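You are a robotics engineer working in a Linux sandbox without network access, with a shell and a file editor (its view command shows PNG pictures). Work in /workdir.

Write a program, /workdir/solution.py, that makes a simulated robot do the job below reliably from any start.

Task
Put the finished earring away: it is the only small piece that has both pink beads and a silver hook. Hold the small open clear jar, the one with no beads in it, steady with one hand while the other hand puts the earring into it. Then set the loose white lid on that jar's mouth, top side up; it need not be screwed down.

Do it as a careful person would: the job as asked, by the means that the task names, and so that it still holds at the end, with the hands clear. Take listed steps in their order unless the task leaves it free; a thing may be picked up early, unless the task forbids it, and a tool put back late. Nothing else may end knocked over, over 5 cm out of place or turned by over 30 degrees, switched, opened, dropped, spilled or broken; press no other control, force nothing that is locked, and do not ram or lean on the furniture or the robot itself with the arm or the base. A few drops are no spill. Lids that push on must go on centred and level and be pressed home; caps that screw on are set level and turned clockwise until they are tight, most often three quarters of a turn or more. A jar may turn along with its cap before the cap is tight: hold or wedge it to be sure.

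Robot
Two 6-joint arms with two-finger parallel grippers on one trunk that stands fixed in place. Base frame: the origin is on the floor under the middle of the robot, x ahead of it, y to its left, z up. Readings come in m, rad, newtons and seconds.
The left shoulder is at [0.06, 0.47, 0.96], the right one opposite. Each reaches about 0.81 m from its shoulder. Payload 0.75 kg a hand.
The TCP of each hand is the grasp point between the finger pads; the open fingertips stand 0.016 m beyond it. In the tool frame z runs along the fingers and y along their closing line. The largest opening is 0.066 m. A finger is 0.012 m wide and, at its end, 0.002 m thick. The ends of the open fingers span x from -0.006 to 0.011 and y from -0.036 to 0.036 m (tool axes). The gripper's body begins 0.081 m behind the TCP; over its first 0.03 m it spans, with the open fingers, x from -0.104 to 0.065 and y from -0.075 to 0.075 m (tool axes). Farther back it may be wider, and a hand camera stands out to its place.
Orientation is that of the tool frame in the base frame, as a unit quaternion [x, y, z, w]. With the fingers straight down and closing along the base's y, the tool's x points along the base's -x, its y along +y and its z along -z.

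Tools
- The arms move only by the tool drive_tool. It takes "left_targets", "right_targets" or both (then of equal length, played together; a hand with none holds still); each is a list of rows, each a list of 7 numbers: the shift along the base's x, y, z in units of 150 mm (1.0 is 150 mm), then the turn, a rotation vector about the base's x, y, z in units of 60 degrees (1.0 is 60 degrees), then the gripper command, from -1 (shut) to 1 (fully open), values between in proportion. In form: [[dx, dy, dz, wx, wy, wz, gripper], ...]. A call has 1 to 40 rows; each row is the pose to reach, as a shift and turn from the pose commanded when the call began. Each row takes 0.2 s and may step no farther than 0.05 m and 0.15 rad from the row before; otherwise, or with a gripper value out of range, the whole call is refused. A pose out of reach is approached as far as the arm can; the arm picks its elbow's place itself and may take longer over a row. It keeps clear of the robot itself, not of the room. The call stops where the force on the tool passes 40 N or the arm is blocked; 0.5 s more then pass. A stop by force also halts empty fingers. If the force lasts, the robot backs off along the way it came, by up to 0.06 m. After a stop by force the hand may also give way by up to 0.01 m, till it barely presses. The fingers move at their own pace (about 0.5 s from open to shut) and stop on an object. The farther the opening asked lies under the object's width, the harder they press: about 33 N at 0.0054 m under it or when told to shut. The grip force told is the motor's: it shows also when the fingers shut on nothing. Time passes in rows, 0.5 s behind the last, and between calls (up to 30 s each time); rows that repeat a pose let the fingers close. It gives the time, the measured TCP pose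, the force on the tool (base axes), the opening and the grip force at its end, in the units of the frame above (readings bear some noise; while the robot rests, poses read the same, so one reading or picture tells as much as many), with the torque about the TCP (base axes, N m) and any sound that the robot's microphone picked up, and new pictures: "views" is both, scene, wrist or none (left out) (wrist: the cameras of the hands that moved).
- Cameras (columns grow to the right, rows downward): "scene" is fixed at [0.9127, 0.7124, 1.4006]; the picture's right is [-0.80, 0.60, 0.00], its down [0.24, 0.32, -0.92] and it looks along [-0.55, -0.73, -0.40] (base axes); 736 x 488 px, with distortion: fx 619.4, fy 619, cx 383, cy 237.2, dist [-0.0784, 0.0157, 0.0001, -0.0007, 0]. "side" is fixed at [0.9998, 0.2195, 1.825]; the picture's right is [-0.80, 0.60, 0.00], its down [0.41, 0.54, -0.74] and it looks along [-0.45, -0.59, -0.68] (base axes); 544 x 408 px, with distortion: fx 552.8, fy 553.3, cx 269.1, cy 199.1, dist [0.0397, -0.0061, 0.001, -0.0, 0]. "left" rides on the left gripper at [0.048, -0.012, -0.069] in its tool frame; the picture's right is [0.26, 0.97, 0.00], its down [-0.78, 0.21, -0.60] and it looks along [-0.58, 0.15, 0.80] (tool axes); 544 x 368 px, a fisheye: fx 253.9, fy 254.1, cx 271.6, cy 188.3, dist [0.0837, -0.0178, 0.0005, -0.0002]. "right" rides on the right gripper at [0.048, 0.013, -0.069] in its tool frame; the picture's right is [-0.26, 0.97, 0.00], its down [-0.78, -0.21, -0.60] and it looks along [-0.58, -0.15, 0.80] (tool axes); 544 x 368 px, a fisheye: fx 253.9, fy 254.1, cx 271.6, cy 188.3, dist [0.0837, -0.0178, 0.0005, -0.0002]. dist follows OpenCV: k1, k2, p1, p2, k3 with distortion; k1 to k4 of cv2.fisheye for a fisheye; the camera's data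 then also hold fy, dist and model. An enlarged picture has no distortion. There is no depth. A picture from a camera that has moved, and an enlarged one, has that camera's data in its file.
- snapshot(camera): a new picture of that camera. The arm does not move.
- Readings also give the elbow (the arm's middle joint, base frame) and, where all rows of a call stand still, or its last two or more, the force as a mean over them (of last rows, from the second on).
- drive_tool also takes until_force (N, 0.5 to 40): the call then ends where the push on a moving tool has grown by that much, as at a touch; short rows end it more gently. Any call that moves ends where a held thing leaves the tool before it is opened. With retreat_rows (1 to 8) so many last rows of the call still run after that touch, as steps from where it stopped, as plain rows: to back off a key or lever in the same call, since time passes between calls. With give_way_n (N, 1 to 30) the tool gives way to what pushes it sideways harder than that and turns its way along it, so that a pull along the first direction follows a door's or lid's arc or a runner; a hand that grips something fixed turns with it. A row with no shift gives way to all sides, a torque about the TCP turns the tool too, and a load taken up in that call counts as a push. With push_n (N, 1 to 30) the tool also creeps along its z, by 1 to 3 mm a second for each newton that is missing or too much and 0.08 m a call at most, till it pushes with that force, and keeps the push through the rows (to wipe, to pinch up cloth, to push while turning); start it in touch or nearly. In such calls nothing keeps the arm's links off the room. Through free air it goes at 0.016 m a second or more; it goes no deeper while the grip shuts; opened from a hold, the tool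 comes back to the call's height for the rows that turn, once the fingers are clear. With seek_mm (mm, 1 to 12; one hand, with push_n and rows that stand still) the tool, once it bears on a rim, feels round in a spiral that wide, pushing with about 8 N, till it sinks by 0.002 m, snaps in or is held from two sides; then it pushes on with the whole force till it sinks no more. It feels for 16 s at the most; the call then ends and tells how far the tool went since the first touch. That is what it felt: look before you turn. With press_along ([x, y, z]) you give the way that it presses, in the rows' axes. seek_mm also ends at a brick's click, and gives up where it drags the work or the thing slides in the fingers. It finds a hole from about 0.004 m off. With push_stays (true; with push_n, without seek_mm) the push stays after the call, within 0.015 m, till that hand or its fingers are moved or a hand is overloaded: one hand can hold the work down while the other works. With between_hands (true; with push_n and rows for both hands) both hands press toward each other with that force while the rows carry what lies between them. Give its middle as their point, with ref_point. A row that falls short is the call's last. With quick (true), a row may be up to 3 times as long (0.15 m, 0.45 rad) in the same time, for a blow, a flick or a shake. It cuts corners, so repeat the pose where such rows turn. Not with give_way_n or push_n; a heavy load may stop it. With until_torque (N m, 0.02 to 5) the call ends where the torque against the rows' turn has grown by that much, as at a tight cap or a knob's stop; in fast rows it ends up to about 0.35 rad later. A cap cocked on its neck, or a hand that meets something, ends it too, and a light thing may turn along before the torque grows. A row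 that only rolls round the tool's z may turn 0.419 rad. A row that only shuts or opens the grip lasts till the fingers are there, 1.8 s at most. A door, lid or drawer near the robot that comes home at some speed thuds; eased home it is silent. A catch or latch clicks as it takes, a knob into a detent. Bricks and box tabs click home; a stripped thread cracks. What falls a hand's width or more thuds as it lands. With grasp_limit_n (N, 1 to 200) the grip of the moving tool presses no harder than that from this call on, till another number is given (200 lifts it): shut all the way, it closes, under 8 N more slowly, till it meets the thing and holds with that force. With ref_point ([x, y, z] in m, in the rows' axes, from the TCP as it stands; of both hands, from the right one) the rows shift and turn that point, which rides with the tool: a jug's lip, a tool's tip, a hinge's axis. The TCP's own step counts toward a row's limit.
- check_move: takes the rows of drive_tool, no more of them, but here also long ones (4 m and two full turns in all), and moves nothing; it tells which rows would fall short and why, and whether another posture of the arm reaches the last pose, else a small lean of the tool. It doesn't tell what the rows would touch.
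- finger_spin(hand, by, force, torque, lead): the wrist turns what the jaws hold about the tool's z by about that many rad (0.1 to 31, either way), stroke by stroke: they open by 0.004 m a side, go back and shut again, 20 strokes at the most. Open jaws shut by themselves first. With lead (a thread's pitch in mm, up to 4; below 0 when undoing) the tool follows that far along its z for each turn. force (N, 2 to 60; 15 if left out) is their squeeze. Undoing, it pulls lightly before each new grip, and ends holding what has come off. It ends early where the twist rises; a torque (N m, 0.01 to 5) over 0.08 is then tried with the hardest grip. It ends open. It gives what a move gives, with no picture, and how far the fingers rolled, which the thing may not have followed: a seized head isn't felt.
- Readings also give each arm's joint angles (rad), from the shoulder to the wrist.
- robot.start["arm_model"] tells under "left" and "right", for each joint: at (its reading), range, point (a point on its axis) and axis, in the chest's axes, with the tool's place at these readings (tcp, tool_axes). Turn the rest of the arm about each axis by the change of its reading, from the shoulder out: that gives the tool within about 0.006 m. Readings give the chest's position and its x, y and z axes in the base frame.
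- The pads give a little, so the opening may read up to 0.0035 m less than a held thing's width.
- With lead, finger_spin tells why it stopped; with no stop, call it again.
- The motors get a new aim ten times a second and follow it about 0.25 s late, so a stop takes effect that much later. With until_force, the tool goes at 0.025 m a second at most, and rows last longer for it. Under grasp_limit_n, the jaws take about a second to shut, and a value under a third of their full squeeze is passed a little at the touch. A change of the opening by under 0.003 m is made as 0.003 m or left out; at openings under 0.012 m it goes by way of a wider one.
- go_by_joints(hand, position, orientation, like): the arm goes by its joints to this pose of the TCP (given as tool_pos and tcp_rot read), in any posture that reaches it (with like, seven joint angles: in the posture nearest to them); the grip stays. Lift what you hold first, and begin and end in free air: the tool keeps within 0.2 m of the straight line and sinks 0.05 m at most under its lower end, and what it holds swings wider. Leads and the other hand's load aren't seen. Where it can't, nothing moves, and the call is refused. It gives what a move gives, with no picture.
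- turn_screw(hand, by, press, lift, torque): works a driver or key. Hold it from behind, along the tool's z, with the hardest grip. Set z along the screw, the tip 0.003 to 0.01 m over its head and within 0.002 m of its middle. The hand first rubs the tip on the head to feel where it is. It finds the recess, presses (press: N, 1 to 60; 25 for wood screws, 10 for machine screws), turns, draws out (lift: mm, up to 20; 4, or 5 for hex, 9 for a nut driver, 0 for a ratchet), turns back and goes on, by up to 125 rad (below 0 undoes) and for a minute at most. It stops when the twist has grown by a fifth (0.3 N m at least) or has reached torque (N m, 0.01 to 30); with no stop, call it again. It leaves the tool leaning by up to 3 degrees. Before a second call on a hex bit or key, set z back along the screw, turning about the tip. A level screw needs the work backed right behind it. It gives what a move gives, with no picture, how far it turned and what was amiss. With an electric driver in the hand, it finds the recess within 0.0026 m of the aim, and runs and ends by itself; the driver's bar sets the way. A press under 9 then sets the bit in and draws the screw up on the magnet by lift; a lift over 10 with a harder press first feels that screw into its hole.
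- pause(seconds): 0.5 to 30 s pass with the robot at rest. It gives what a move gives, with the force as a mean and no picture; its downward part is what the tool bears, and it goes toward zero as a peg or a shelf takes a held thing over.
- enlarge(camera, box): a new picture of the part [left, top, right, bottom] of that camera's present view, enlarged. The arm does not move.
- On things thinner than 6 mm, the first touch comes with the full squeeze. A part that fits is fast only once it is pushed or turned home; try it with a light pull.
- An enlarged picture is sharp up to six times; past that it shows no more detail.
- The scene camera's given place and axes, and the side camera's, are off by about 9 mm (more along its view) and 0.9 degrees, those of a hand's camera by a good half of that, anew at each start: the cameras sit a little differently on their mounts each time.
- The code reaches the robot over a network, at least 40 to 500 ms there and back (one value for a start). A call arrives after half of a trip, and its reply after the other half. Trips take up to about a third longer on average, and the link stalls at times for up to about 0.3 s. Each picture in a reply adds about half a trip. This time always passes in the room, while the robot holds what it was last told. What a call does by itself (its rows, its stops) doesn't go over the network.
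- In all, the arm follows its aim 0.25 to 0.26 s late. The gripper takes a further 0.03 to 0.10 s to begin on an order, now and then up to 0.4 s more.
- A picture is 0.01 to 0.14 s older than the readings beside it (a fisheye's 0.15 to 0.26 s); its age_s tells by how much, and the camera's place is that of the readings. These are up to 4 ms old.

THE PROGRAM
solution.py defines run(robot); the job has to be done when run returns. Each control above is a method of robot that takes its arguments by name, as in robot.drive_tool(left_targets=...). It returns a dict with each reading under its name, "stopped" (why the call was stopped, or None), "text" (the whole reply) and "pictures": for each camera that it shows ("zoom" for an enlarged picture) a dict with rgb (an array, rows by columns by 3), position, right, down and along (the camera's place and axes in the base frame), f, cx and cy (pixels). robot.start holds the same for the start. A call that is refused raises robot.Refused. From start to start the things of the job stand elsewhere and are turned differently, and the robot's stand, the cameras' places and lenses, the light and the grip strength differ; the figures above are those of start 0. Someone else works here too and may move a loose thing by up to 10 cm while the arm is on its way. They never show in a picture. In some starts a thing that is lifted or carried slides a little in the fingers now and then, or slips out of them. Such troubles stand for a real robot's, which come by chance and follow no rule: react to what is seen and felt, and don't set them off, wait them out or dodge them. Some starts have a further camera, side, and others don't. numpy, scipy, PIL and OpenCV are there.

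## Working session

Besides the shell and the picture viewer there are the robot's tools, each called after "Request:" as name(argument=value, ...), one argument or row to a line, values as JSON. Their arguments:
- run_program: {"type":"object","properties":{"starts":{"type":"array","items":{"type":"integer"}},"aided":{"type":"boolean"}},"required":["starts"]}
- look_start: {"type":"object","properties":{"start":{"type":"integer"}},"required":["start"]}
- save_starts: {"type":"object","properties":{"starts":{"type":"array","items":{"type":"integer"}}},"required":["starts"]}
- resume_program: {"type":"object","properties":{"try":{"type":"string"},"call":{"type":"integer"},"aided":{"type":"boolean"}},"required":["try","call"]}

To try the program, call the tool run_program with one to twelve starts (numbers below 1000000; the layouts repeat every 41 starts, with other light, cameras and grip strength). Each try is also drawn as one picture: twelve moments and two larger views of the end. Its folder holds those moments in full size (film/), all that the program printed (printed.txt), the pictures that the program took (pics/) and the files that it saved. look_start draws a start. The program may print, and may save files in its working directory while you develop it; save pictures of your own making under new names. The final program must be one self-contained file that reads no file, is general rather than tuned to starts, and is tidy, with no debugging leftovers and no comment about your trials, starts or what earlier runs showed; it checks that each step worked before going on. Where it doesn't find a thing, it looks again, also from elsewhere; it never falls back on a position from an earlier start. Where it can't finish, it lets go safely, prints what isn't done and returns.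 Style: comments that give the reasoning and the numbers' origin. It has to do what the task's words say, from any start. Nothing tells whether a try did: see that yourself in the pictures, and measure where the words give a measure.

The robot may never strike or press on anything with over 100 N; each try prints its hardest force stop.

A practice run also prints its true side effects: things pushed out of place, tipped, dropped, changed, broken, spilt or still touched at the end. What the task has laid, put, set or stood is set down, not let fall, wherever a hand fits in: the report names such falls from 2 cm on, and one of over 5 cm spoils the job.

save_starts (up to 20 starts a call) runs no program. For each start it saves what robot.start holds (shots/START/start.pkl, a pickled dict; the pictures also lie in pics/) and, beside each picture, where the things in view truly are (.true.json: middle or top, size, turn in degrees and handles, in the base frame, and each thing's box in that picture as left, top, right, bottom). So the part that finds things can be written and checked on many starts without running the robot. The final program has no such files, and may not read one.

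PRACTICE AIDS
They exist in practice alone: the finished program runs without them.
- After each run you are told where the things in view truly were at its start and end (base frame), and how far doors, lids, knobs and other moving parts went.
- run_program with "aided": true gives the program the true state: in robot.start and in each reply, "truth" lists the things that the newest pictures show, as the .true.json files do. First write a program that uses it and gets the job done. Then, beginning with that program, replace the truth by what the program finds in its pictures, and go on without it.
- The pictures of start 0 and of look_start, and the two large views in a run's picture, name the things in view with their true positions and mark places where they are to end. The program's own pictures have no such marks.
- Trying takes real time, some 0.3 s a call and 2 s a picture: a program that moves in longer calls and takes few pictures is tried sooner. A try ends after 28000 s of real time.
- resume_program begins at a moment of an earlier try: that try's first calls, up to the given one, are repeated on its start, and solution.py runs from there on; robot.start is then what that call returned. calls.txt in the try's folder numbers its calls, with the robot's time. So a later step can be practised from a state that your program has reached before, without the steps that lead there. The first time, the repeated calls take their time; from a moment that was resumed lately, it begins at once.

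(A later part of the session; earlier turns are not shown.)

```bash
cd /workdir && cat > dev/mont.py <<'E'
import sys,cv2,numpy as np
def mont(files,out,cols=2,size=None):
    ims=[cv2.imread(f) if isinstance(f,str) else f for f in files]
    if size: ims=[cv2.resize(i,size,interpolation=cv2.INTER_AREA if size[0]<i.shape[1] else cv2.INTER_CUBIC) for i in ims]
    H=max(i.shape[0] for i in ims);W=max(i.shape[1] for i in ims)
    rows=(len(ims)+cols-1)//cols
    M=np.zeros((rows*H,cols*W,3),np.uint8)
    for k,i in enumerate(ims): M[k//cols*H:k//cols*H+i.shape[0],k%cols*W:k%cols*W+i.shape[1]]=i
    cv2.imwrite(out,M)
if __name__=='__main__':
    mont(sys.argv[3:],sys.argv[1],int(sys.argv[2]))
E
mkdir -p v; python dev/mont.py v/a.png 2 shots/3/pics/000_{scene,side,left,right}.png;  python dev/mont.py v/b.png 2 shots/7/pics/000_{scene,side,left,right}.png
```

```text
(no output)
```

View /workdir/v/a.png

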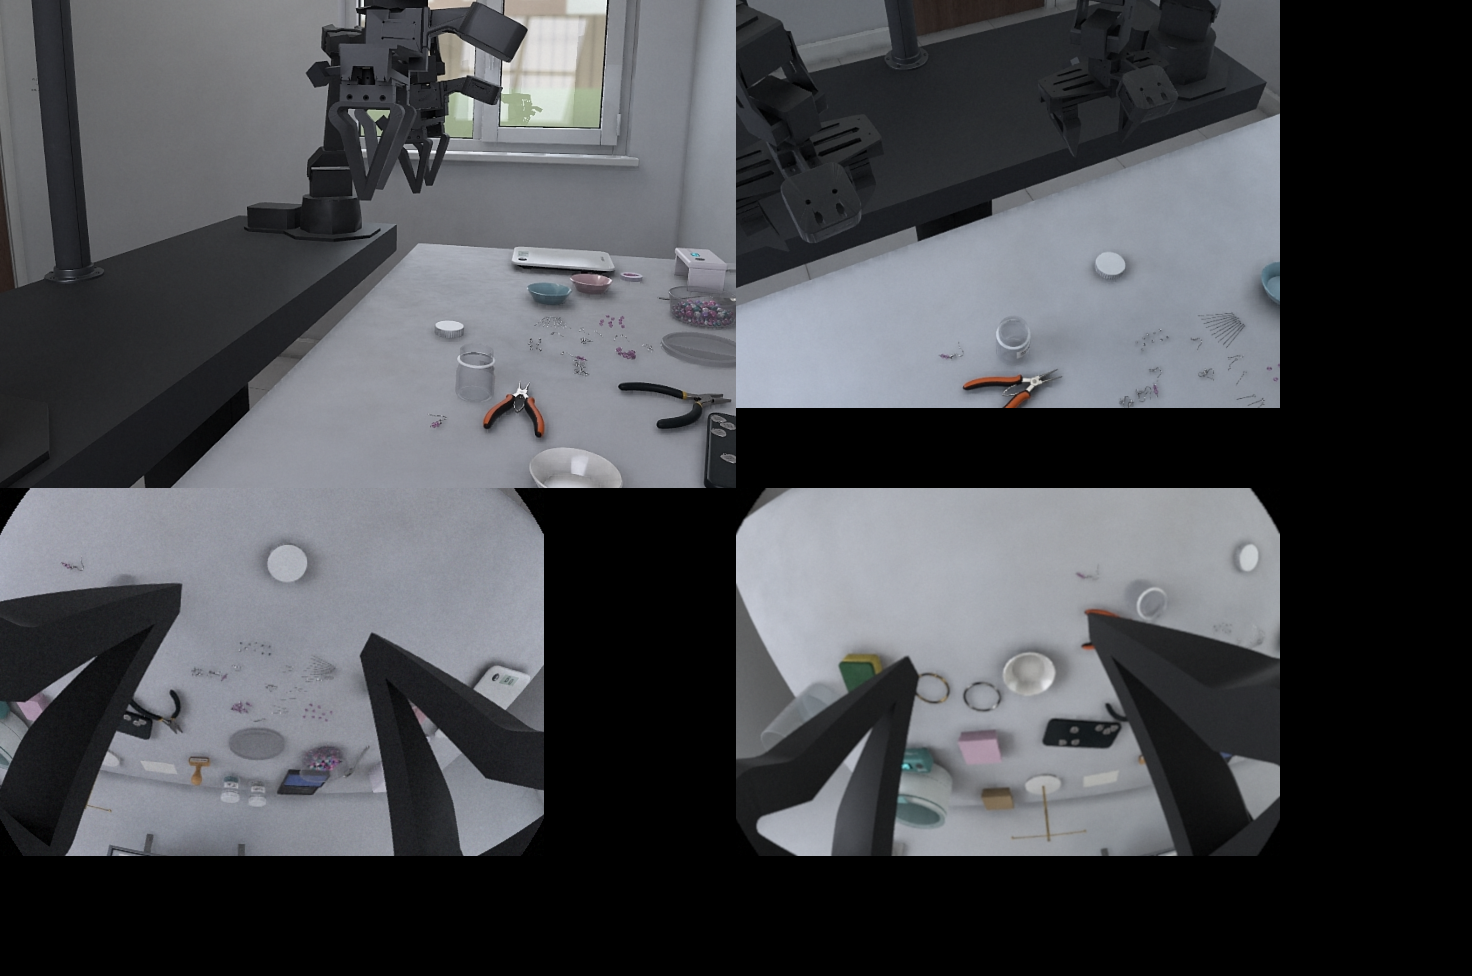

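View /workdir/v/b.png

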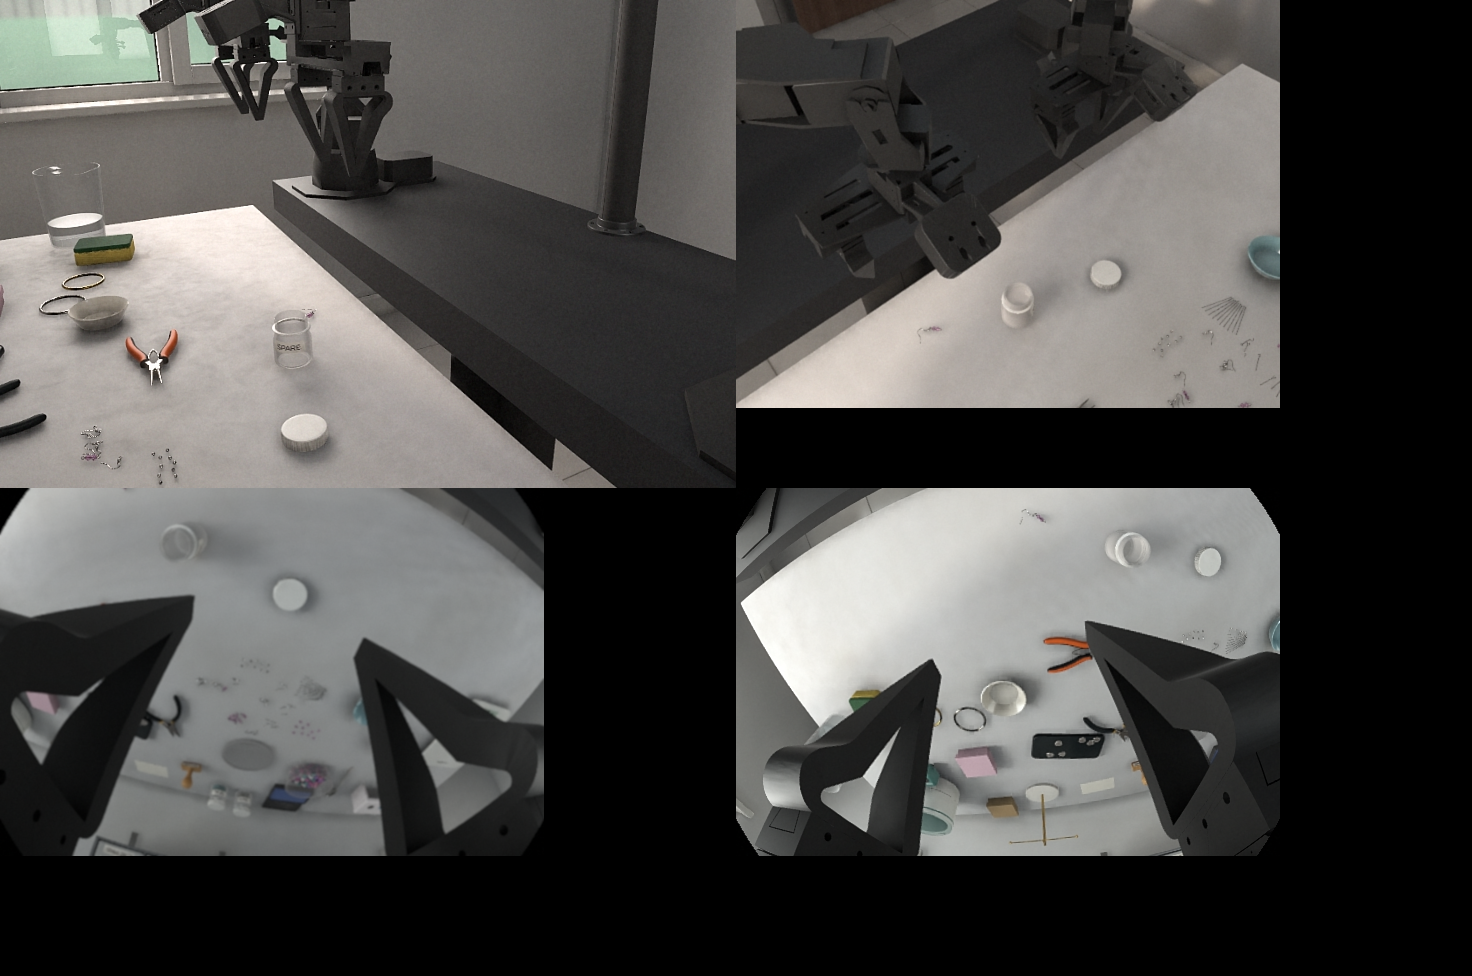

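```bash
cd /workdir && cat > dev/cams.py <<'E'
import pickle,json,numpy as np,os
from scipy.spatial.transform import Rotation as R
np.set_printoptions(precision=4,suppress=True,linewidth=200)
for i in sorted(int(x) for x in os.listdir('shots')):
    s=pickle.load(open(f'shots/{i}/start.pkl','rb'))
    o=f'{i} '
    for h in ('left','right'):
        p=s['pictures'][h];Rt=R.from_quat(s[h+'_tcp_rot']).as_matrix()
        o+=f"{Rt.T@(p['position']-s[h+'_tool_pos'])} {Rt.T@p['along']} f{p['f']} {p['cx']} {p['cy']} {p['rgb'].shape[:2]} {p['model']} | "
    print(o, s['pictures']['side']['f'], s['pictures']['side']['position'].round(2))
E
python dev/cams.py; cat runs/004_start1/pics/*.json | head -c 1500; ls -R runs
```

```text
0 [ 0.048  -0.0131 -0.0697] [-0.5772  0.1524  0.8023] f253.9 271.6 188.3 (368, 544) fisheye | [ 0.0473  0.0123 -0.0695] [-0.5767 -0.152   0.8027] f253.9 271.6 188.3 (368, 544) fisheye |  552.8 [1.   0.22 1.82]
1 [ 0.0476 -0.013  -0.0699] [-0.5764  0.152   0.8029] f253.9 271.6 188.3 (368, 544) fisheye | [ 0.0473  0.013  -0.0693] [-0.5764 -0.1539  0.8025] f253.9 271.6 188.3 (368, 544) fisheye |  496.5 [ 0.63 -0.49  1.48]
2 [ 0.0482 -0.0129 -0.0702] [-0.5761  0.1534  0.8028] f253.9 271.6 188.3 (368, 544) fisheye | [ 0.0476  0.0124 -0.0693] [-0.5777 -0.1543  0.8016] f253.9 271.6 188.3 (368, 544) fisheye |  487.0 [ 0.58 -0.54  1.46]
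3 [ 0.0481 -0.0126 -0.0695] [-0.5771  0.1521  0.8024] f253.9 271.6 188.3 (368, 544) fisheye | [ 0.048   0.0123 -0.0693] [-0.5776 -0.1517  0.8022] f253.9 271.6 188.3 (368, 544) fisheye |  552.8 [ 0.78 -0.26  1.45]
4 [ 0.048  -0.0121 -0.0697] [-0.5769  0.1529  0.8024] f253.9 271.6 188.3 (368, 544) fisheye | [ 0.0466  0.012  -0.0672] [-0.5781 -0.1532  0.8014] f253.9 271.6 188.3 (368, 544) fisheye |  512.7 [0.72 0.43 1.37]
5 [ 0.0485 -0.0128 -0.07  ] [-0.5785  0.1541  0.8009] f253.9 271.6 188.3 (368, 544) fisheye | [ 0.0476  0.0122 -0.0694] [-0.578  -0.153   0.8015] f253.9 271.6 188.3 (368, 544) fisheye |  540.0 [ 0.9  -0.2   1.41]
6 [ 0.048  -0.0132 -0.0697] [-0.5776  0.1538  0.8017] f253.9 271.6 188.3 (368, 544) fisheye | [ 0.0473  0.0123 -0.0696] [-0.5759 -0.1543  0.8028] f253.9 271.6 188.3 (368, 544) fisheye |  534.4 [ 0.79 -0.03  1.43]
7 [ 0.0481 -0.0132 -0.0698] [-0.5791  0.1528  0.8008] f253.9 271.6 188.3 (368, 544) fisheye | [ 0.0476  0.0128 -0.0693] [-0.5775 -0.1545  0.8017] f253.9 271.6 188.3 (368, 544) fisheye |  552.8 [ 0.63 -0.24  1.48]
8 [ 0.0477 -0.0121 -0.0698] [-0.5756  0.1522  0.8034] f253.9 271.6 188.3 (368, 544) fisheye | [ 0.0484  0.0126 -0.0693] [-0.5764 -0.1545  0.8024] f253.9 271.6 188.3 (368, 544) fisheye |  515.4 [0.72 0.31 1.45]
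9 [ 0.0482 -0.0126 -0.069 ] [-0.5776  0.1524  0.802 ] f253.9 271.6 188.3 (368, 544) fisheye | [ 0.0478  0.0129 -0.0693] [-0.5756 -0.1531  0.8032] f253.9 271.6 188.3 (368, 544) fisheye |  552.8 [-0.35  0.58  1.68]
10 [ 0.048  -0.0128 -0.0701] [-0.5754  0.1525  0.8035] f253.9 271.6 188.3 (368, 544) fisheye | [ 0.0479  0.0124 -0.0692] [-0.5774 -0.1535  0.8019] f253.9 271.6 188.3 (368, 544) fisheye |  524.9 [ 0.81 -0.08  1.57]
11 [ 0.0473 -0.0126 -0.0698] [-0.577   0.1533  0.8022] f253.9 271.6 188.3 (368, 544) fisheye | [ 0.0476  0.0129 -0.0692] [-0.5762 -0.1529  0.8029] f253.9 271.6 188.3 (368, 544) fisheye |  552.8 [-0.09  0.36  1.5 ]
12 [ 0.0475 -0.0128 -0.0696] [-0.5777  0.1523  0.8019] f253.9 271.6 188.3 (368, 544) fisheye | [ 0.0479  0.013  -0.0692] [-0.5791 -0.1535  0.8008] f253.9 271.6 188.3 (368, 544) fisheye |  552.8 [-0.02 -0.35  1.49]
13 [ 0.048  -0.0129 -0.0695] [-0.5769  0.1539  0.8022] f253.9 271.6 188.3 (368, 544) fisheye | [ 0.0473  0.0126 -0.069 ] [-0.5763 -0.1507  0.8032] f253.9 271.6 188.3 (368, 544) fisheye |  552.8 [0.9  0.02 1.4 ]
14 [ 0.0475 -0.0133 -0.0698] [-0.5769  0.1529  0.8024] f253.9 271.6 188.3 (368, 544) fisheye | [ 0.0474  0.0128 -0.0694] [-0.5759 -0.1533  0.8031] f253.9 271.6 188.3 (368, 544) fisheye |  531.1 [0.77 0.1  1.51]
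15 [ 0.0481 -0.0123 -0.0697] [-0.5778  0.1515  0.8019] f253.9 271.6 188.3 (368, 544) fisheye | [ 0.0479  0.0124 -0.0692] [-0.5773 -0.1548  0.8018] f253.9 271.6 188.3 (368, 544) fisheye |  552.8 [ 0.05 -0.3   1.54]
16 [ 0.0471 -0.0129 -0.0698] [-0.5764  0.1555  0.8022] f253.9 271.6 188.3 (368, 544) fisheye | [ 0.0476  0.0128 -0.0693] [-0.5774 -0.1509  0.8024] f253.9 271.6 188.3 (368, 544) fisheye |  519.6 [0.7  0.07 1.51]
17 [ 0.0478 -0.0128 -0.0697] [-0.5772  0.1531  0.8021] f253.9 271.6 188.3 (368, 544) fisheye | [ 0.0475  0.0128 -0.0693] [-0.576  -0.1521  0.8031] f253.9 271.6 188.3 (368, 544) fisheye |  496.0 [ 0.79 -0.15  1.52]
18 [ 0.0471 -0.0125 -0.07  ] [-0.5762  0.1527  0.8028] f253.9 271.6 188.3 (368, 544) fisheye | [ 0.0479  0.0129 -0.0693] [-0.5771 -0.1535  0.8021] f253.9 271.6 188.3 (368, 544) fisheye |  552.8 [-0.16 -0.36  1.37]
19 [ 0.0475 -0.0128 -0.0701] [-0.5751  0.153   0.8036] f253.9 271.6 188.3 (368, 544) fisheye | [ 0.0475  0.0127 -0.0695] [-0.5752 -0.1524  0.8037] f253.9 271.6 188.3 (368, 544) fisheye |  534.9 [ 0.67 -0.12  1.47]
20 [ 0.0481 -0.0128 -0.0699] [-0.5773  0.1527  0.8021] f253.9 271.6 188.3 (368, 544) fisheye | [ 0.0474  0.0125 -0.0691] [-0.5771 -0.1526  0.8023] f253.9 271.6 188.3 (368, 544) fisheye |  492.3 [ 0.64 -0.42  1.39]
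21 [ 0.0472 -0.0127 -0.07  ] [-0.5753  0.1526  0.8035] f253.9 271.6 188.3 (368, 544) fisheye | [ 0.0478  0.0128 -0.0694] [-0.5761 -0.154   0.8028] f253.9 271.6 188.3 (368, 544) fisheye |  552.8 [ 0.9  -0.22  1.31]
22 [ 0.0474 -0.0133 -0.0697] [-0.5779  0.1542  0.8013] f253.9 271.6 188.3 (368, 544) fisheye | [ 0.0476  0.0128 -0.0692] [-0.578  -0.1525  0.8015] f253.9 271.6 188.3 (368, 544) fisheye |  545.3 [0.8  0.18 1.47]
23 [ 0.0474 -0.0124 -0.0695] [-0.5752  0.1553  0.8032] f253.9 271.6 188.3 (368, 544) fisheye | [ 0.048   0.0126 -0.0692] [-0.5764 -0.1525  0.8029] f253.9 271.6 188.3 (368, 544) fisheye |  480.3 [0.63 0.44 1.39]
24 [ 0.0478 -0.012  -0.0696] [-0.577   0.1515  0.8026] f253.9 271.6 188.3 (368, 544) fisheye | [ 0.0479  0.0128 -0.0694] [-0.5776 -0.1527  0.8019] f253.9 271.6 188.3 (368, 544) fisheye |  552.8 [-0.15  0.38  1.38]
25 [ 0.0482 -0.0127 -0.0698] [-0.5773  0.152   0.8022] f253.9 271.6 188.3 (368, 544) fisheye | [ 0.0478  0.0123 -0.069 ] [-0.5784 -0.1548  0.8008] f253.9 271.6 188.3 (368, 544) fisheye |  519.9 [0.88 0.21 1.31]
26 [ 0.0474 -0.0129 -0.0697] [-0.577   0.1552  0.8019] f253.9 271.6 188.3 (368, 544) fisheye | [ 0.0477  0.0128 -0.0692] [-0.5772 -0.1514  0.8024] f253.9 271.6 188.3 (368, 544) fisheye |  538.3 [ 0.83 -0.21  1.37]
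27 [ 0.048  -0.0128 -0.0697] [-0.5757  0.1534  0.8032] f253.9 271.6 188.3 (368, 544) fisheye | [ 0.0477  0.0125 -0.0693] [-0.577  -0.151   0.8026] f253.9 271.6 188.3 (368, 544) fisheye |  538.1 [ 0.91 -0.15  1.37]
28 [ 0.0482 -0.0125 -0.0698] [-0.5761  0.1531  0.8029] f253.9 271.6 188.3 (368, 544) fisheye | [ 0.0476  0.0127 -0.0691] [-0.5759 -0.1542  0.8028] f253.9 271.6 188.3 (368, 544) fisheye |  489.1 [ 0.64 -0.54  1.42]
29 [ 0.0482 -0.0133 -0.0696] [-0.5788  0.1542  0.8007] f253.9 271.6 188.3 (368, 544) fisheye | [ 0.0476  0.0126 -0.0692] [-0.5779 -0.1519  0.8018] f253.9 271.6 188.3 (368, 544) fisheye |  532.7 [0.76 0.24 1.47]
30 [ 0.0478 -0.0125 -0.0695] [-0.5757  0.1531  0.8031] f253.9 271.6 188.3 (368, 544) fisheye | [ 0.0475  0.0129 -0.0693] [-0.5752 -0.1519  0.8038] f253.9 271.6 188.3 (368, 544) fisheye |  551.7 [0.72 0.17 1.48]
31 [ 0.0479 -0.0118 -0.0698] [-0.5775  0.1525  0.8019] f253.9 271.6 188.3 (368, 544) fisheye | [ 0.047   0.0123 -0.0679] [-0.5759 -0.1537  0.803 ] f253.9 271.6 188.3 (368, 544) fisheye |  517.6 [0.23 0.49 1.41]
32 [ 0.0483 -0.0129 -0.0701] [-0.5761  0.1531  0.8029] f253.9 271.6 188.3 (368, 544) fisheye | [ 0.0476  0.0122 -0.0695] [-0.5781 -0.154   0.8014] f253.9 271.6 188.3 (368, 544) fisheye |  552.8 [ 0.64 -0.39  1.51]
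33 [ 0.0474 -0.0125 -0.07  ] [-0.576   0.1532  0.8029] f253.9 271.6 188.3 (368, 544) fisheye | [ 0.0478  0.0131 -0.0692] [-0.5755 -0.1533  0.8033] f253.9 271.6 188.3 (368, 544) fisheye |  552.8 [-0.06  0.52  1.3 ]
34 [ 0.0479 -0.0121 -0.0696] [-0.5773  0.152   0.8023] f253.9 271.6 188.3 (368, 544) fisheye | [ 0.0483  0.0124 -0.069 ] [-0.5777 -0.1531  0.8016] f253.9 271.6 188.3 (368, 544) fisheye |  525.1 [ 0.89 -0.29  1.37]
35 [ 0.0488 -0.0126 -0.0695] [-0.5783  0.1548  0.8011] f253.9 271.6 188.3 (368, 544) fisheye | [ 0.0478  0.0122 -0.0691] [-0.5781 -0.1529  0.8015] f253.9 271.6 188.3 (368, 544) fisheye |  501.7 [ 0.64 -0.42  1.4 ]
36 [ 0.0477 -0.0124 -0.0696] [-0.5763  0.154   0.8026] f253.9 271.6 188.3 (368, 544) fisheye | [ 0.0478  0.0125 -0.0692] [-0.5765 -0.1512  0.803 ] f253.9 271.6 188.3 (368, 544) fisheye |  486.2 [0.76 0.37 1.46]
37 [ 0.048  -0.0125 -0.0696] [-0.5766  0.1532  0.8026] f253.9 271.6 188.3 (368, 544) fisheye | [ 0.0477  0.0126 -0.0692] [-0.5759 -0.1549  0.8027] f253.9 271.6 188.3 (368, 544) fisheye |  516.6 [0.71 0.3  1.47]
38 [ 0.0478 -0.0123 -0.0699] [-0.5767  0.154   0.8023] f253.9 271.6 188.3 (368, 544) fisheye | [ 0.0479  0.0128 -0.0694] [-0.5769 -0.1534  0.8021] f253.9 271.6 188.3 (368, 544) fisheye |  505.4 [0.65 0.19 1.5 ]
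39 [ 0.0478 -0.012  -0.0698] [-0.576   0.1539  0.8028] f253.9 271.6 188.3 (368, 544) fisheye | [ 0.0482  0.0126 -0.0693] [-0.5779 -0.1536  0.8017] f253.9 271.6 188.3 (368, 544) fisheye |  510.9 [0.82 0.1  1.34]
40 [ 0.0473 -0.0131 -0.0698] [-0.5776  0.153   0.8018] f253.9 271.6 188.3 (368, 544) fisheye | [ 0.0476  0.013  -0.0693] [-0.5776 -0.1541  0.8016] f253.9 271.6 188.3 (368, 544) fisheye |  552.8 [ 0.85 -0.37  1.76]
41 [ 0.0481 -0.0124 -0.0698] [-0.577   0.1532  0.8023] f253.9 271.6 188.3 (368, 544) fisheye | [ 0.0477  0.0126 -0.0691] [-0.5773 -0.1532  0.802 ] f253.9 271.6 188.3 (368, 544) fisheye |  411.3 [ 0.69 -1.09  1.49]
42 [ 0.048  -0.0125 -0.0698] [-0.5762  0.1542  0.8026] f253.9 271.6 188.3 (368, 544) fisheye | [ 0.0478  0.0127 -0.0693] [-0.5772 -0.1513  0.8025] f253.9 271.6 188.3 (368, 544) fisheye |  526.4 [0.98 0.06 1.35]
82 [ 0.0475 -0.0127 -0.0698] [-0.5767  0.153   0.8025] f253.9 271.6 188.3 (368, 544) fisheye | [ 0.0476  0.0133 -0.0692] [-0.576 -0.153  0.803] f253.9 271.6 188.3 (368, 544) fisheye |  444.8 [ 1.07 -0.19  1.44]
{"position": [0.3038, 0.0339, 1.0721], "right": [-0.2529, 0.9674, 0.0136], "down": [0.7815, 0.196, 0.5923], "along": [0.5703, 0.1605, -0.8056], "f": 253.9, "cx": 271.6, "cy": 188.3, "fy": 254.1, "dist": [0.0837, -0.0178, 0.0005, -0.0002], "model": "fisheye", "age_s": 0.253}{"position": [0.2615, -0.1605, 1.1869], "right": [0.256, 0.9666, -0.0106], "down": [0.7795, -0.1999, 0.5936], "along": [0.5716, -0.1603, -0.8047], "f": 253.9, "cx": 271.6, "cy": 188.3, "fy": 254.1, "dist": [0.0837, -0.0178, 0.0005, -0.0002], "model": "fisheye", "age_s": 0.256}{"position": [0.0788, -0.7005, 1.2038], "right": [0.9171, -0.3987, 0.0], "down": [-0.1371, -0.3154, -0.939], "along": [0.3744, 0.8611, -0.3439], "f": 619.4, "cx": 383.0, "cy": 237.2, "fy":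 619.0, "dist": [-0.0784, 0.0157, 0.0001, -0.0007, 0], "model": "radial", "age_s": 0.046}{"position": [0.6305, -0.4928, 1.4822], "right": [0.8668, 0.4986, 0.0], "down": [0.3788, -0.6586, -0.6502], "along": [-0.3242, 0.5636, -0.7598], "f": 496.5, "cx": 269.1, "cy": 199.1, "fy": 497.0, "dist": [0.0397, -0.0061, 0.001, -0.0, 0], "model": "radial", "age_s": 0.03}runs:
004_start1

runs/004_start1:
pics

runs/004_start1/pics:
000_left.json
000_left.png
000_right.json
000_right.png
000_scene.json
000_scene.png
000_side.json
000_side.png
```

View /workdir/runs/004_start1/pics/000_scene.png

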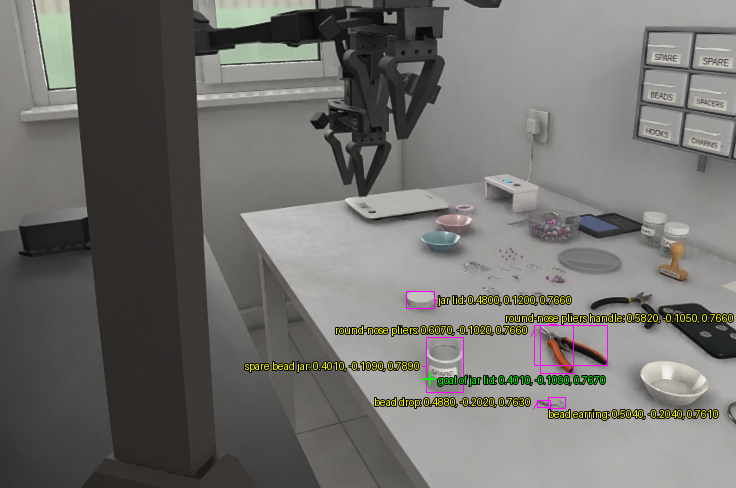

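```bash
cd /workdir && cat > solution.py <<'E'
import numpy as np, pickle, os, sys, cv2
from scipy.spatial.transform import Rotation as R

def proj(c, P):
    d=np.asarray(P)-c['position']; x,y,z=d@c['right'],d@c['down'],d@c['along']
    if c.get('model')=='fisheye':
        r=np.hypot(x,y);t=np.arctan2(r,z);k=c['dist'];td=t*(1+k[0]*t**2+k[1]*t**4+k[2]*t**6+k[3]*t**8)
        return np.array([c['cx']+c['f']*td*x/r,c['cy']+c['fy']*td*y/r])
    x/=z;y/=z;r2=x*x+y*y;k=c['dist'];s=1+k[0]*r2+k[1]*r2*r2
    return np.array([c['cx']+c['f']*x*s,c['cy']+c['fy']*y*s])

def run(robot):
    print(os.getcwd(), os.path.exists('/workdir/dev'), sys.path, dir(robot))
    log=[]
    s=robot.start
    T={t['name']:t for t in s['truth']} if isinstance(s['truth'],list) else s['truth']
    print(s['truth'])
    for cam in ('scene','side'):
        c=s['pictures'][cam]
        for n in ('spare bead jar','jar lid','bead drop'):
            u=proj(c,T[n]['centre']); w=45
            r=robot.enlarge(camera=cam,box=[int(u[0]-w),int(u[1]-w*.75),int(u[0]+w),int(u[1]+w*.75)])
            print(r['text'][:600]); print({k:v for k,v in r['pictures']['zoom'].items() if k!='rgb'}, r['pictures']['zoom']['rgb'].shape)
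            log.append(r)
    p=np.array(s['right_tool_pos']); g=np.array(T['bead drop']['centre'])+[0,0,0.05]
    n=int(np.linalg.norm(g-p)/0.03)+1
    rows=[list((g-p)*(i+1)/n/0.15)+[0,0,0,1] for i in range(n)]
    r=robot.drive_tool(right_targets=rows,views='both'); print(r['text']); log.append(r); print(r.keys())
    r=robot.snapshot(camera='right'); print(r['text']); log.append(r)
    c=r['pictures']['right'];u=proj(c,T['bead drop']['centre'])
    r=robot.enlarge(camera='right',box=[int(u[0]-70),int(u[1]-50),int(u[0]+70),int(u[1]+50)]);log.append(r)
    print({k:v for k,v in r['pictures']['zoom'].items() if k!='rgb'}, r['pictures']['zoom']['rgb'].shape)
    r=robot.drive_tool(right_targets=[[0,0,0,0,0,0,-1]]*3,views='wrist'); print(r['text']); log.append(r)
    for cam in ('scene','side'):
        c=s['pictures'][cam]
        u=proj(c,g+[0,0,0.02]); w=80
        r=robot.enlarge(camera=cam,box=[int(u[0]-w),int(u[1]-w*.75),int(u[0]+w),int(u[1]+w*.75)]);log.append(r)
    pickle.dump(log,open('log.pkl','wb'))
E
```

```text
(no output)
```

Request:
run_program(
  starts=[3],
  aided=true,
)

```text
start 3: the program ran to its end; ended at 12 s after 12 calls; force stops 0; side effects: none; picture: runs/005_start3/film.png
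truly, at the start (base frame, m): spare bead jar middle [0.442, -0.079, 0.789], turned 125.0 degrees; bead earring middle [0.407, -0.15, 0.761], turned 1.0 degrees; jar lid middle [0.38, 0.12, 0.766], turned -90.0 degrees; bead drop middle [0.41, -0.166, 0.763], turned to -60.6 degrees (shut -125.0, open 125.0); ear hook middle [0.542, 0.155, 0.761], turned -35.0 degrees; ear hook middle [0.555, 0.076, 0.761], turned -29.0 degrees; sorting dish middle [0.55, -0.25, 0.772], turned -90.0 degrees; bead link middle [0.572, 0.063, 0.763], turned 66.0 degrees; ear hook middle [0.57, 0.045, 0.761], turned -92.0 degrees; round-nose pliers handle middle [0.482, -0.105, 0.766], turned to -0.0 degrees (shut 0.0, open 15.0); ear hook middle [0.571, 0.02, 0.761], turned 9.0 degrees; ear hook middle [0.57, 0.019, 0.761], turned -166.0 degrees; round-nose pliers middle [0.507, -0.101, 0.766], turned -90.0 degrees; ear hook middle [0.587, 0.141, 0.761], turned -1.0 degrees; steel bangle middle [0.6, -0.335, 0.762], turned -90.0 degrees; bead link middle [0.631, 0.096, 0.763], turned 101.0 degrees
truly, at the end (base frame, m): spare bead jar middle [0.442, -0.079, 0.789], turned 125.0 degrees; bead earring middle [0.407, -0.15, 0.761], turned 1.0 degrees; jar lid middle [0.38, 0.12, 0.766], turned -90.0 degrees; bead drop middle [0.41, -0.166, 0.763], turned to -60.6 degrees (shut -125.0, open 125.0); round-nose pliers handle middle [0.482, -0.105, 0.766], turned to -0.0 degrees (shut 0.0, open 15.0); round-nose pliers middle [0.507, -0.101, 0.766], turned -90.0 degrees; sorting dish middle [0.55, -0.25, 0.772], turned -90.0 degrees; ear hook middle [0.571, 0.02, 0.761], turned 9.0 degrees; ear hook middle [0.57, 0.019, 0.761], turned -166.0 degrees; ear hook middle [0.57, 0.045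, 0.761], turned -92.0 degrees; ear hook middle [0.571, 0.05, 0.761], turned -5.0 degrees; spacer bead middle [0.504, 0.094, 0.762], turned -131.0 degrees; spacer bead middle [0.501, 0.103, 0.762], turned -39.0 degrees; spacer bead middle [0.504, 0.113, 0.762], turned 156.0 degrees; spacer bead middle [0.503, 0.122, 0.762], turned -4.0 degrees; bead link middle [0.572, 0.063, 0.763], turned 66.0 degrees
truly, parts that move: bead drop turns from -125 (shut) to 125 (open) degrees: -60.6 at the start, -60.6 to -60.6 on the way, -60.6 at the end; round-nose pliers handle turns from 0 (shut) to 15 (open) degrees: -0 at the start, -0 to -0 on the way, -0 at the end
wn': array([ 0.6472, -0.3145, -0.6944]), 'along': array([-0.6246,  0.3035, -0.7196]), 'f': 3350.7, 'cx': 622.7, 'cy': -740.6, 'age_s': 0.036} (410, 544, 3)
t: 6.6
left_tool_pos: [0.3403, 0.0982, 1.0032]
left_tcp_rot: [0.0, 1.0, 0.006, -0.004]
left_force: [1.5, -3.8, 1.3]
left_wrist_torque: [0.21, 0.08, 0.02]
left_gripper_width: 0.0659
left_grasp_force: 0.0
left_joint angles: [0.925, 0.391, 0.0, 1.22, 0.0, 1.546, 0.923]
left_elbow: [0.162, 0.335, 1.215]
right_tool_pos: [0.4067, -0.1699, 0.8168]
right_tcp_rot: [0.001, 1.0, -0.004, -0.005]
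right_force: [-10.7, -10.4, 2.0]
right_wrist_torque: [-0.26, 0.23, 0.06]
right_gripper_width: 0.0659
right_grasp_force: 0.1
right_joint angles: [0.714, 0.564, 0.0, 1.59, 0.002, 1.002, 0.714]
right_elbow: [0.2188, -0.3321, 1.182]
right joints allow a turn about the tool's z of: [2.269, -3.665]
chest position: [-0.0001, 0.0001, 0.9598]
chest axes: [[1.0, 0.0, 0.0], [0.0, 1.0, 0.0], [0.0, 0.0, 1.0]]
dict_keys(['stopped', 'text', 't', 'left_tool_pos', 'left_tcp_rot', 'left_force', 'left_wrist_torque', 'left_gripper_width', 'left_grasp_force', 'left_joint angles', 'left_elbow', 'right_tool_pos', 'right_tcp_rot', 'right_force', 'right_wrist_torque', 'right_gripper_width', 'right_grasp_force', 'right_joint angles', 'right_elbow', "right joints allow a turn about the tool's z of", 'chest position', 'chest axes', 'truth', 'pictures'])
taken
{'position': array([ 0.3598, -0.1559,  0.8857]), 'right': array([ 0.2583,  0.966 , -0.0092]), 'down': array([ 0.7796, -0.2028,  0.5926]), 'along': array([ 0.5706, -0.1602, -0.8055]), 'f': 918.0, 'cx': 238.0, 'cy': 509.3, 'age_s': 0.194} (544, 544, 3)
t: 10.3
left_tool_pos: [0.3404, 0.0983, 1.0031]
left_tcp_rot: [0.0, 1.0, 0.006, -0.004]
left_force: [0.8, -2.3, 1.4]
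left_mean force: [1.11, -1.62, 1.06]
left_wrist_torque: [0.17, 0.07, 0.02]
left_gripper_width: 0.0659
left_grasp_force: 0.1
left_joint angles: [0.925, 0.391, 0.0, 1.222, 0.0, 1.546, 0.923]
left_elbow: [0.162, 0.335, 1.215]
right_tool_pos: [0.4075, -0.1684, 0.816]
right_tcp_rot: [0.001, 1.0, -0.003, -0.004]
right_force: [-10.0, -8.2, 3.8]
right_mean force: [-9.38, -8.46, 3.54]
right_wrist_torque: [-0.22, 0.21, 0.06]
right_gripper_width: 0.0
right_grasp_force: 14.6
right_joint angles: [0.714, 0.567, 0.0, 1.587, 0.002, 0.998, 0.716]
right_elbow: [0.2197, -0.331, 1.1809]
right joints allow a turn about the tool's z of: [2.269, -3.665]
chest position: [-0.0001, 0.0001, 0.9598]
chest axes: [[1.0, 0.0, 0.0], [0.0, 1.0, 0.0], [0.0, 0.0, 1.0]]
```

```bash
cd /workdir && ls -R runs/005_start3 | head -80; head -c 1500 runs/005_start3/printed.txt; cat runs/005_start3/calls.txt
```

```text
runs/005_start3:
calls.txt
film
film.png
log.pkl
pics
printed.txt
solution.py

runs/005_start3/film:
00_0s.png
01_0s.png
02_0s.png
03_7s.png
04_7s.png
05_7s.png
06_7s.png
07_7s.png
08_7s.png
09_12s.png
10_12s.png
11_12s.png

runs/005_start3/pics:
000_left.json
000_left.png
000_right.json
000_right.png
000_scene.json
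000_scene.png
000_side.json
000_side.png
001_zoom.json
001_zoom.png
002_zoom.json
002_zoom.png
003_zoom.json
003_zoom.png
004_zoom.json
004_zoom.png
005_zoom.json
005_zoom.png
006_zoom.json
006_zoom.png
007_right.json
007_right.png
007_scene.json
007_scene.png
008_right.json
008_right.png
009_zoom.json
009_zoom.png
010_right.json
010_right.png
011_zoom.json
011_zoom.png
012_zoom.json
012_zoom.png
[{'name': 'spare bead jar', 'centre': [0.442, -0.079, 0.789], 'size': [0.046, 0.046, 0.058], 'yaw': 125.0, 'tilt': 0, 'foot_top_z': [0.76, 0.818]}, {'name': 'bead earring', 'centre': [0.407, -0.15, 0.761], 'size': [0.023, 0.022, 0.004], 'yaw': 1.0, 'tilt': 5, 'foot_top_z': [0.758, 0.764]}, {'name': 'jar lid', 'centre': [0.38, 0.12, 0.766], 'size': [0.045, 0.045, 0.012], 'yaw': -90.0, 'tilt': 0, 'foot_top_z': [0.76, 0.772]}, {'name': 'bead drop', 'centre': [0.41, -0.166, 0.763], 'moves': 'turns', 'axis': [0.0, 0.08, 1.0], 'pivot': [0.414, -0.159, 0.762], 'now': -60.6, 'shut_open': [-125.0, 125.0]}, {'name': 'ear hook1 0.3 s enlarge
2 1.0 s enlarge
3 1.6 s enlarge
4 2.4 s enlarge
5 3.0 s enlarge
6 3.7 s enlarge
7 6.6 s drive_tool
8 7.5 s snapshot
9 8.2 s enlarge
10 10.3 s drive_tool
11 10.9 s enlarge
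12 11.6 s enlarge
```

```bash
cd /workdir && P=runs/005_start3/pics; python dev/mont.py v/a.png 3 $P/00{1,2,3,4,5,6}_zoom.png; python dev/mont.py v/b.png 2 $P/008_right.png $P/009_zoom.png $P/010_right.png $P/011_zoom.png; cat $P/00{1,9}_zoom.json
```

```text
{"position": [0.4967, -0.7333, 1.0806], "right": [0.9618, 0.2736, 0.0], "down": [0.0544, -0.1913, -0.98], "along": [-0.2682, 0.9426, -0.1989], "f": 4167.9, "cx": -397.1, "cy": -709.2, "age_s": 0.035}{"position": [0.3598, -0.1559, 0.8857], "right": [0.2583, 0.966, -0.0092], "down": [0.7796, -0.2028, 0.5926], "along": [0.5706, -0.1602, -0.8055], "f": 918.0, "cx": 238.0, "cy": 509.3, "age_s": 0.194}
```

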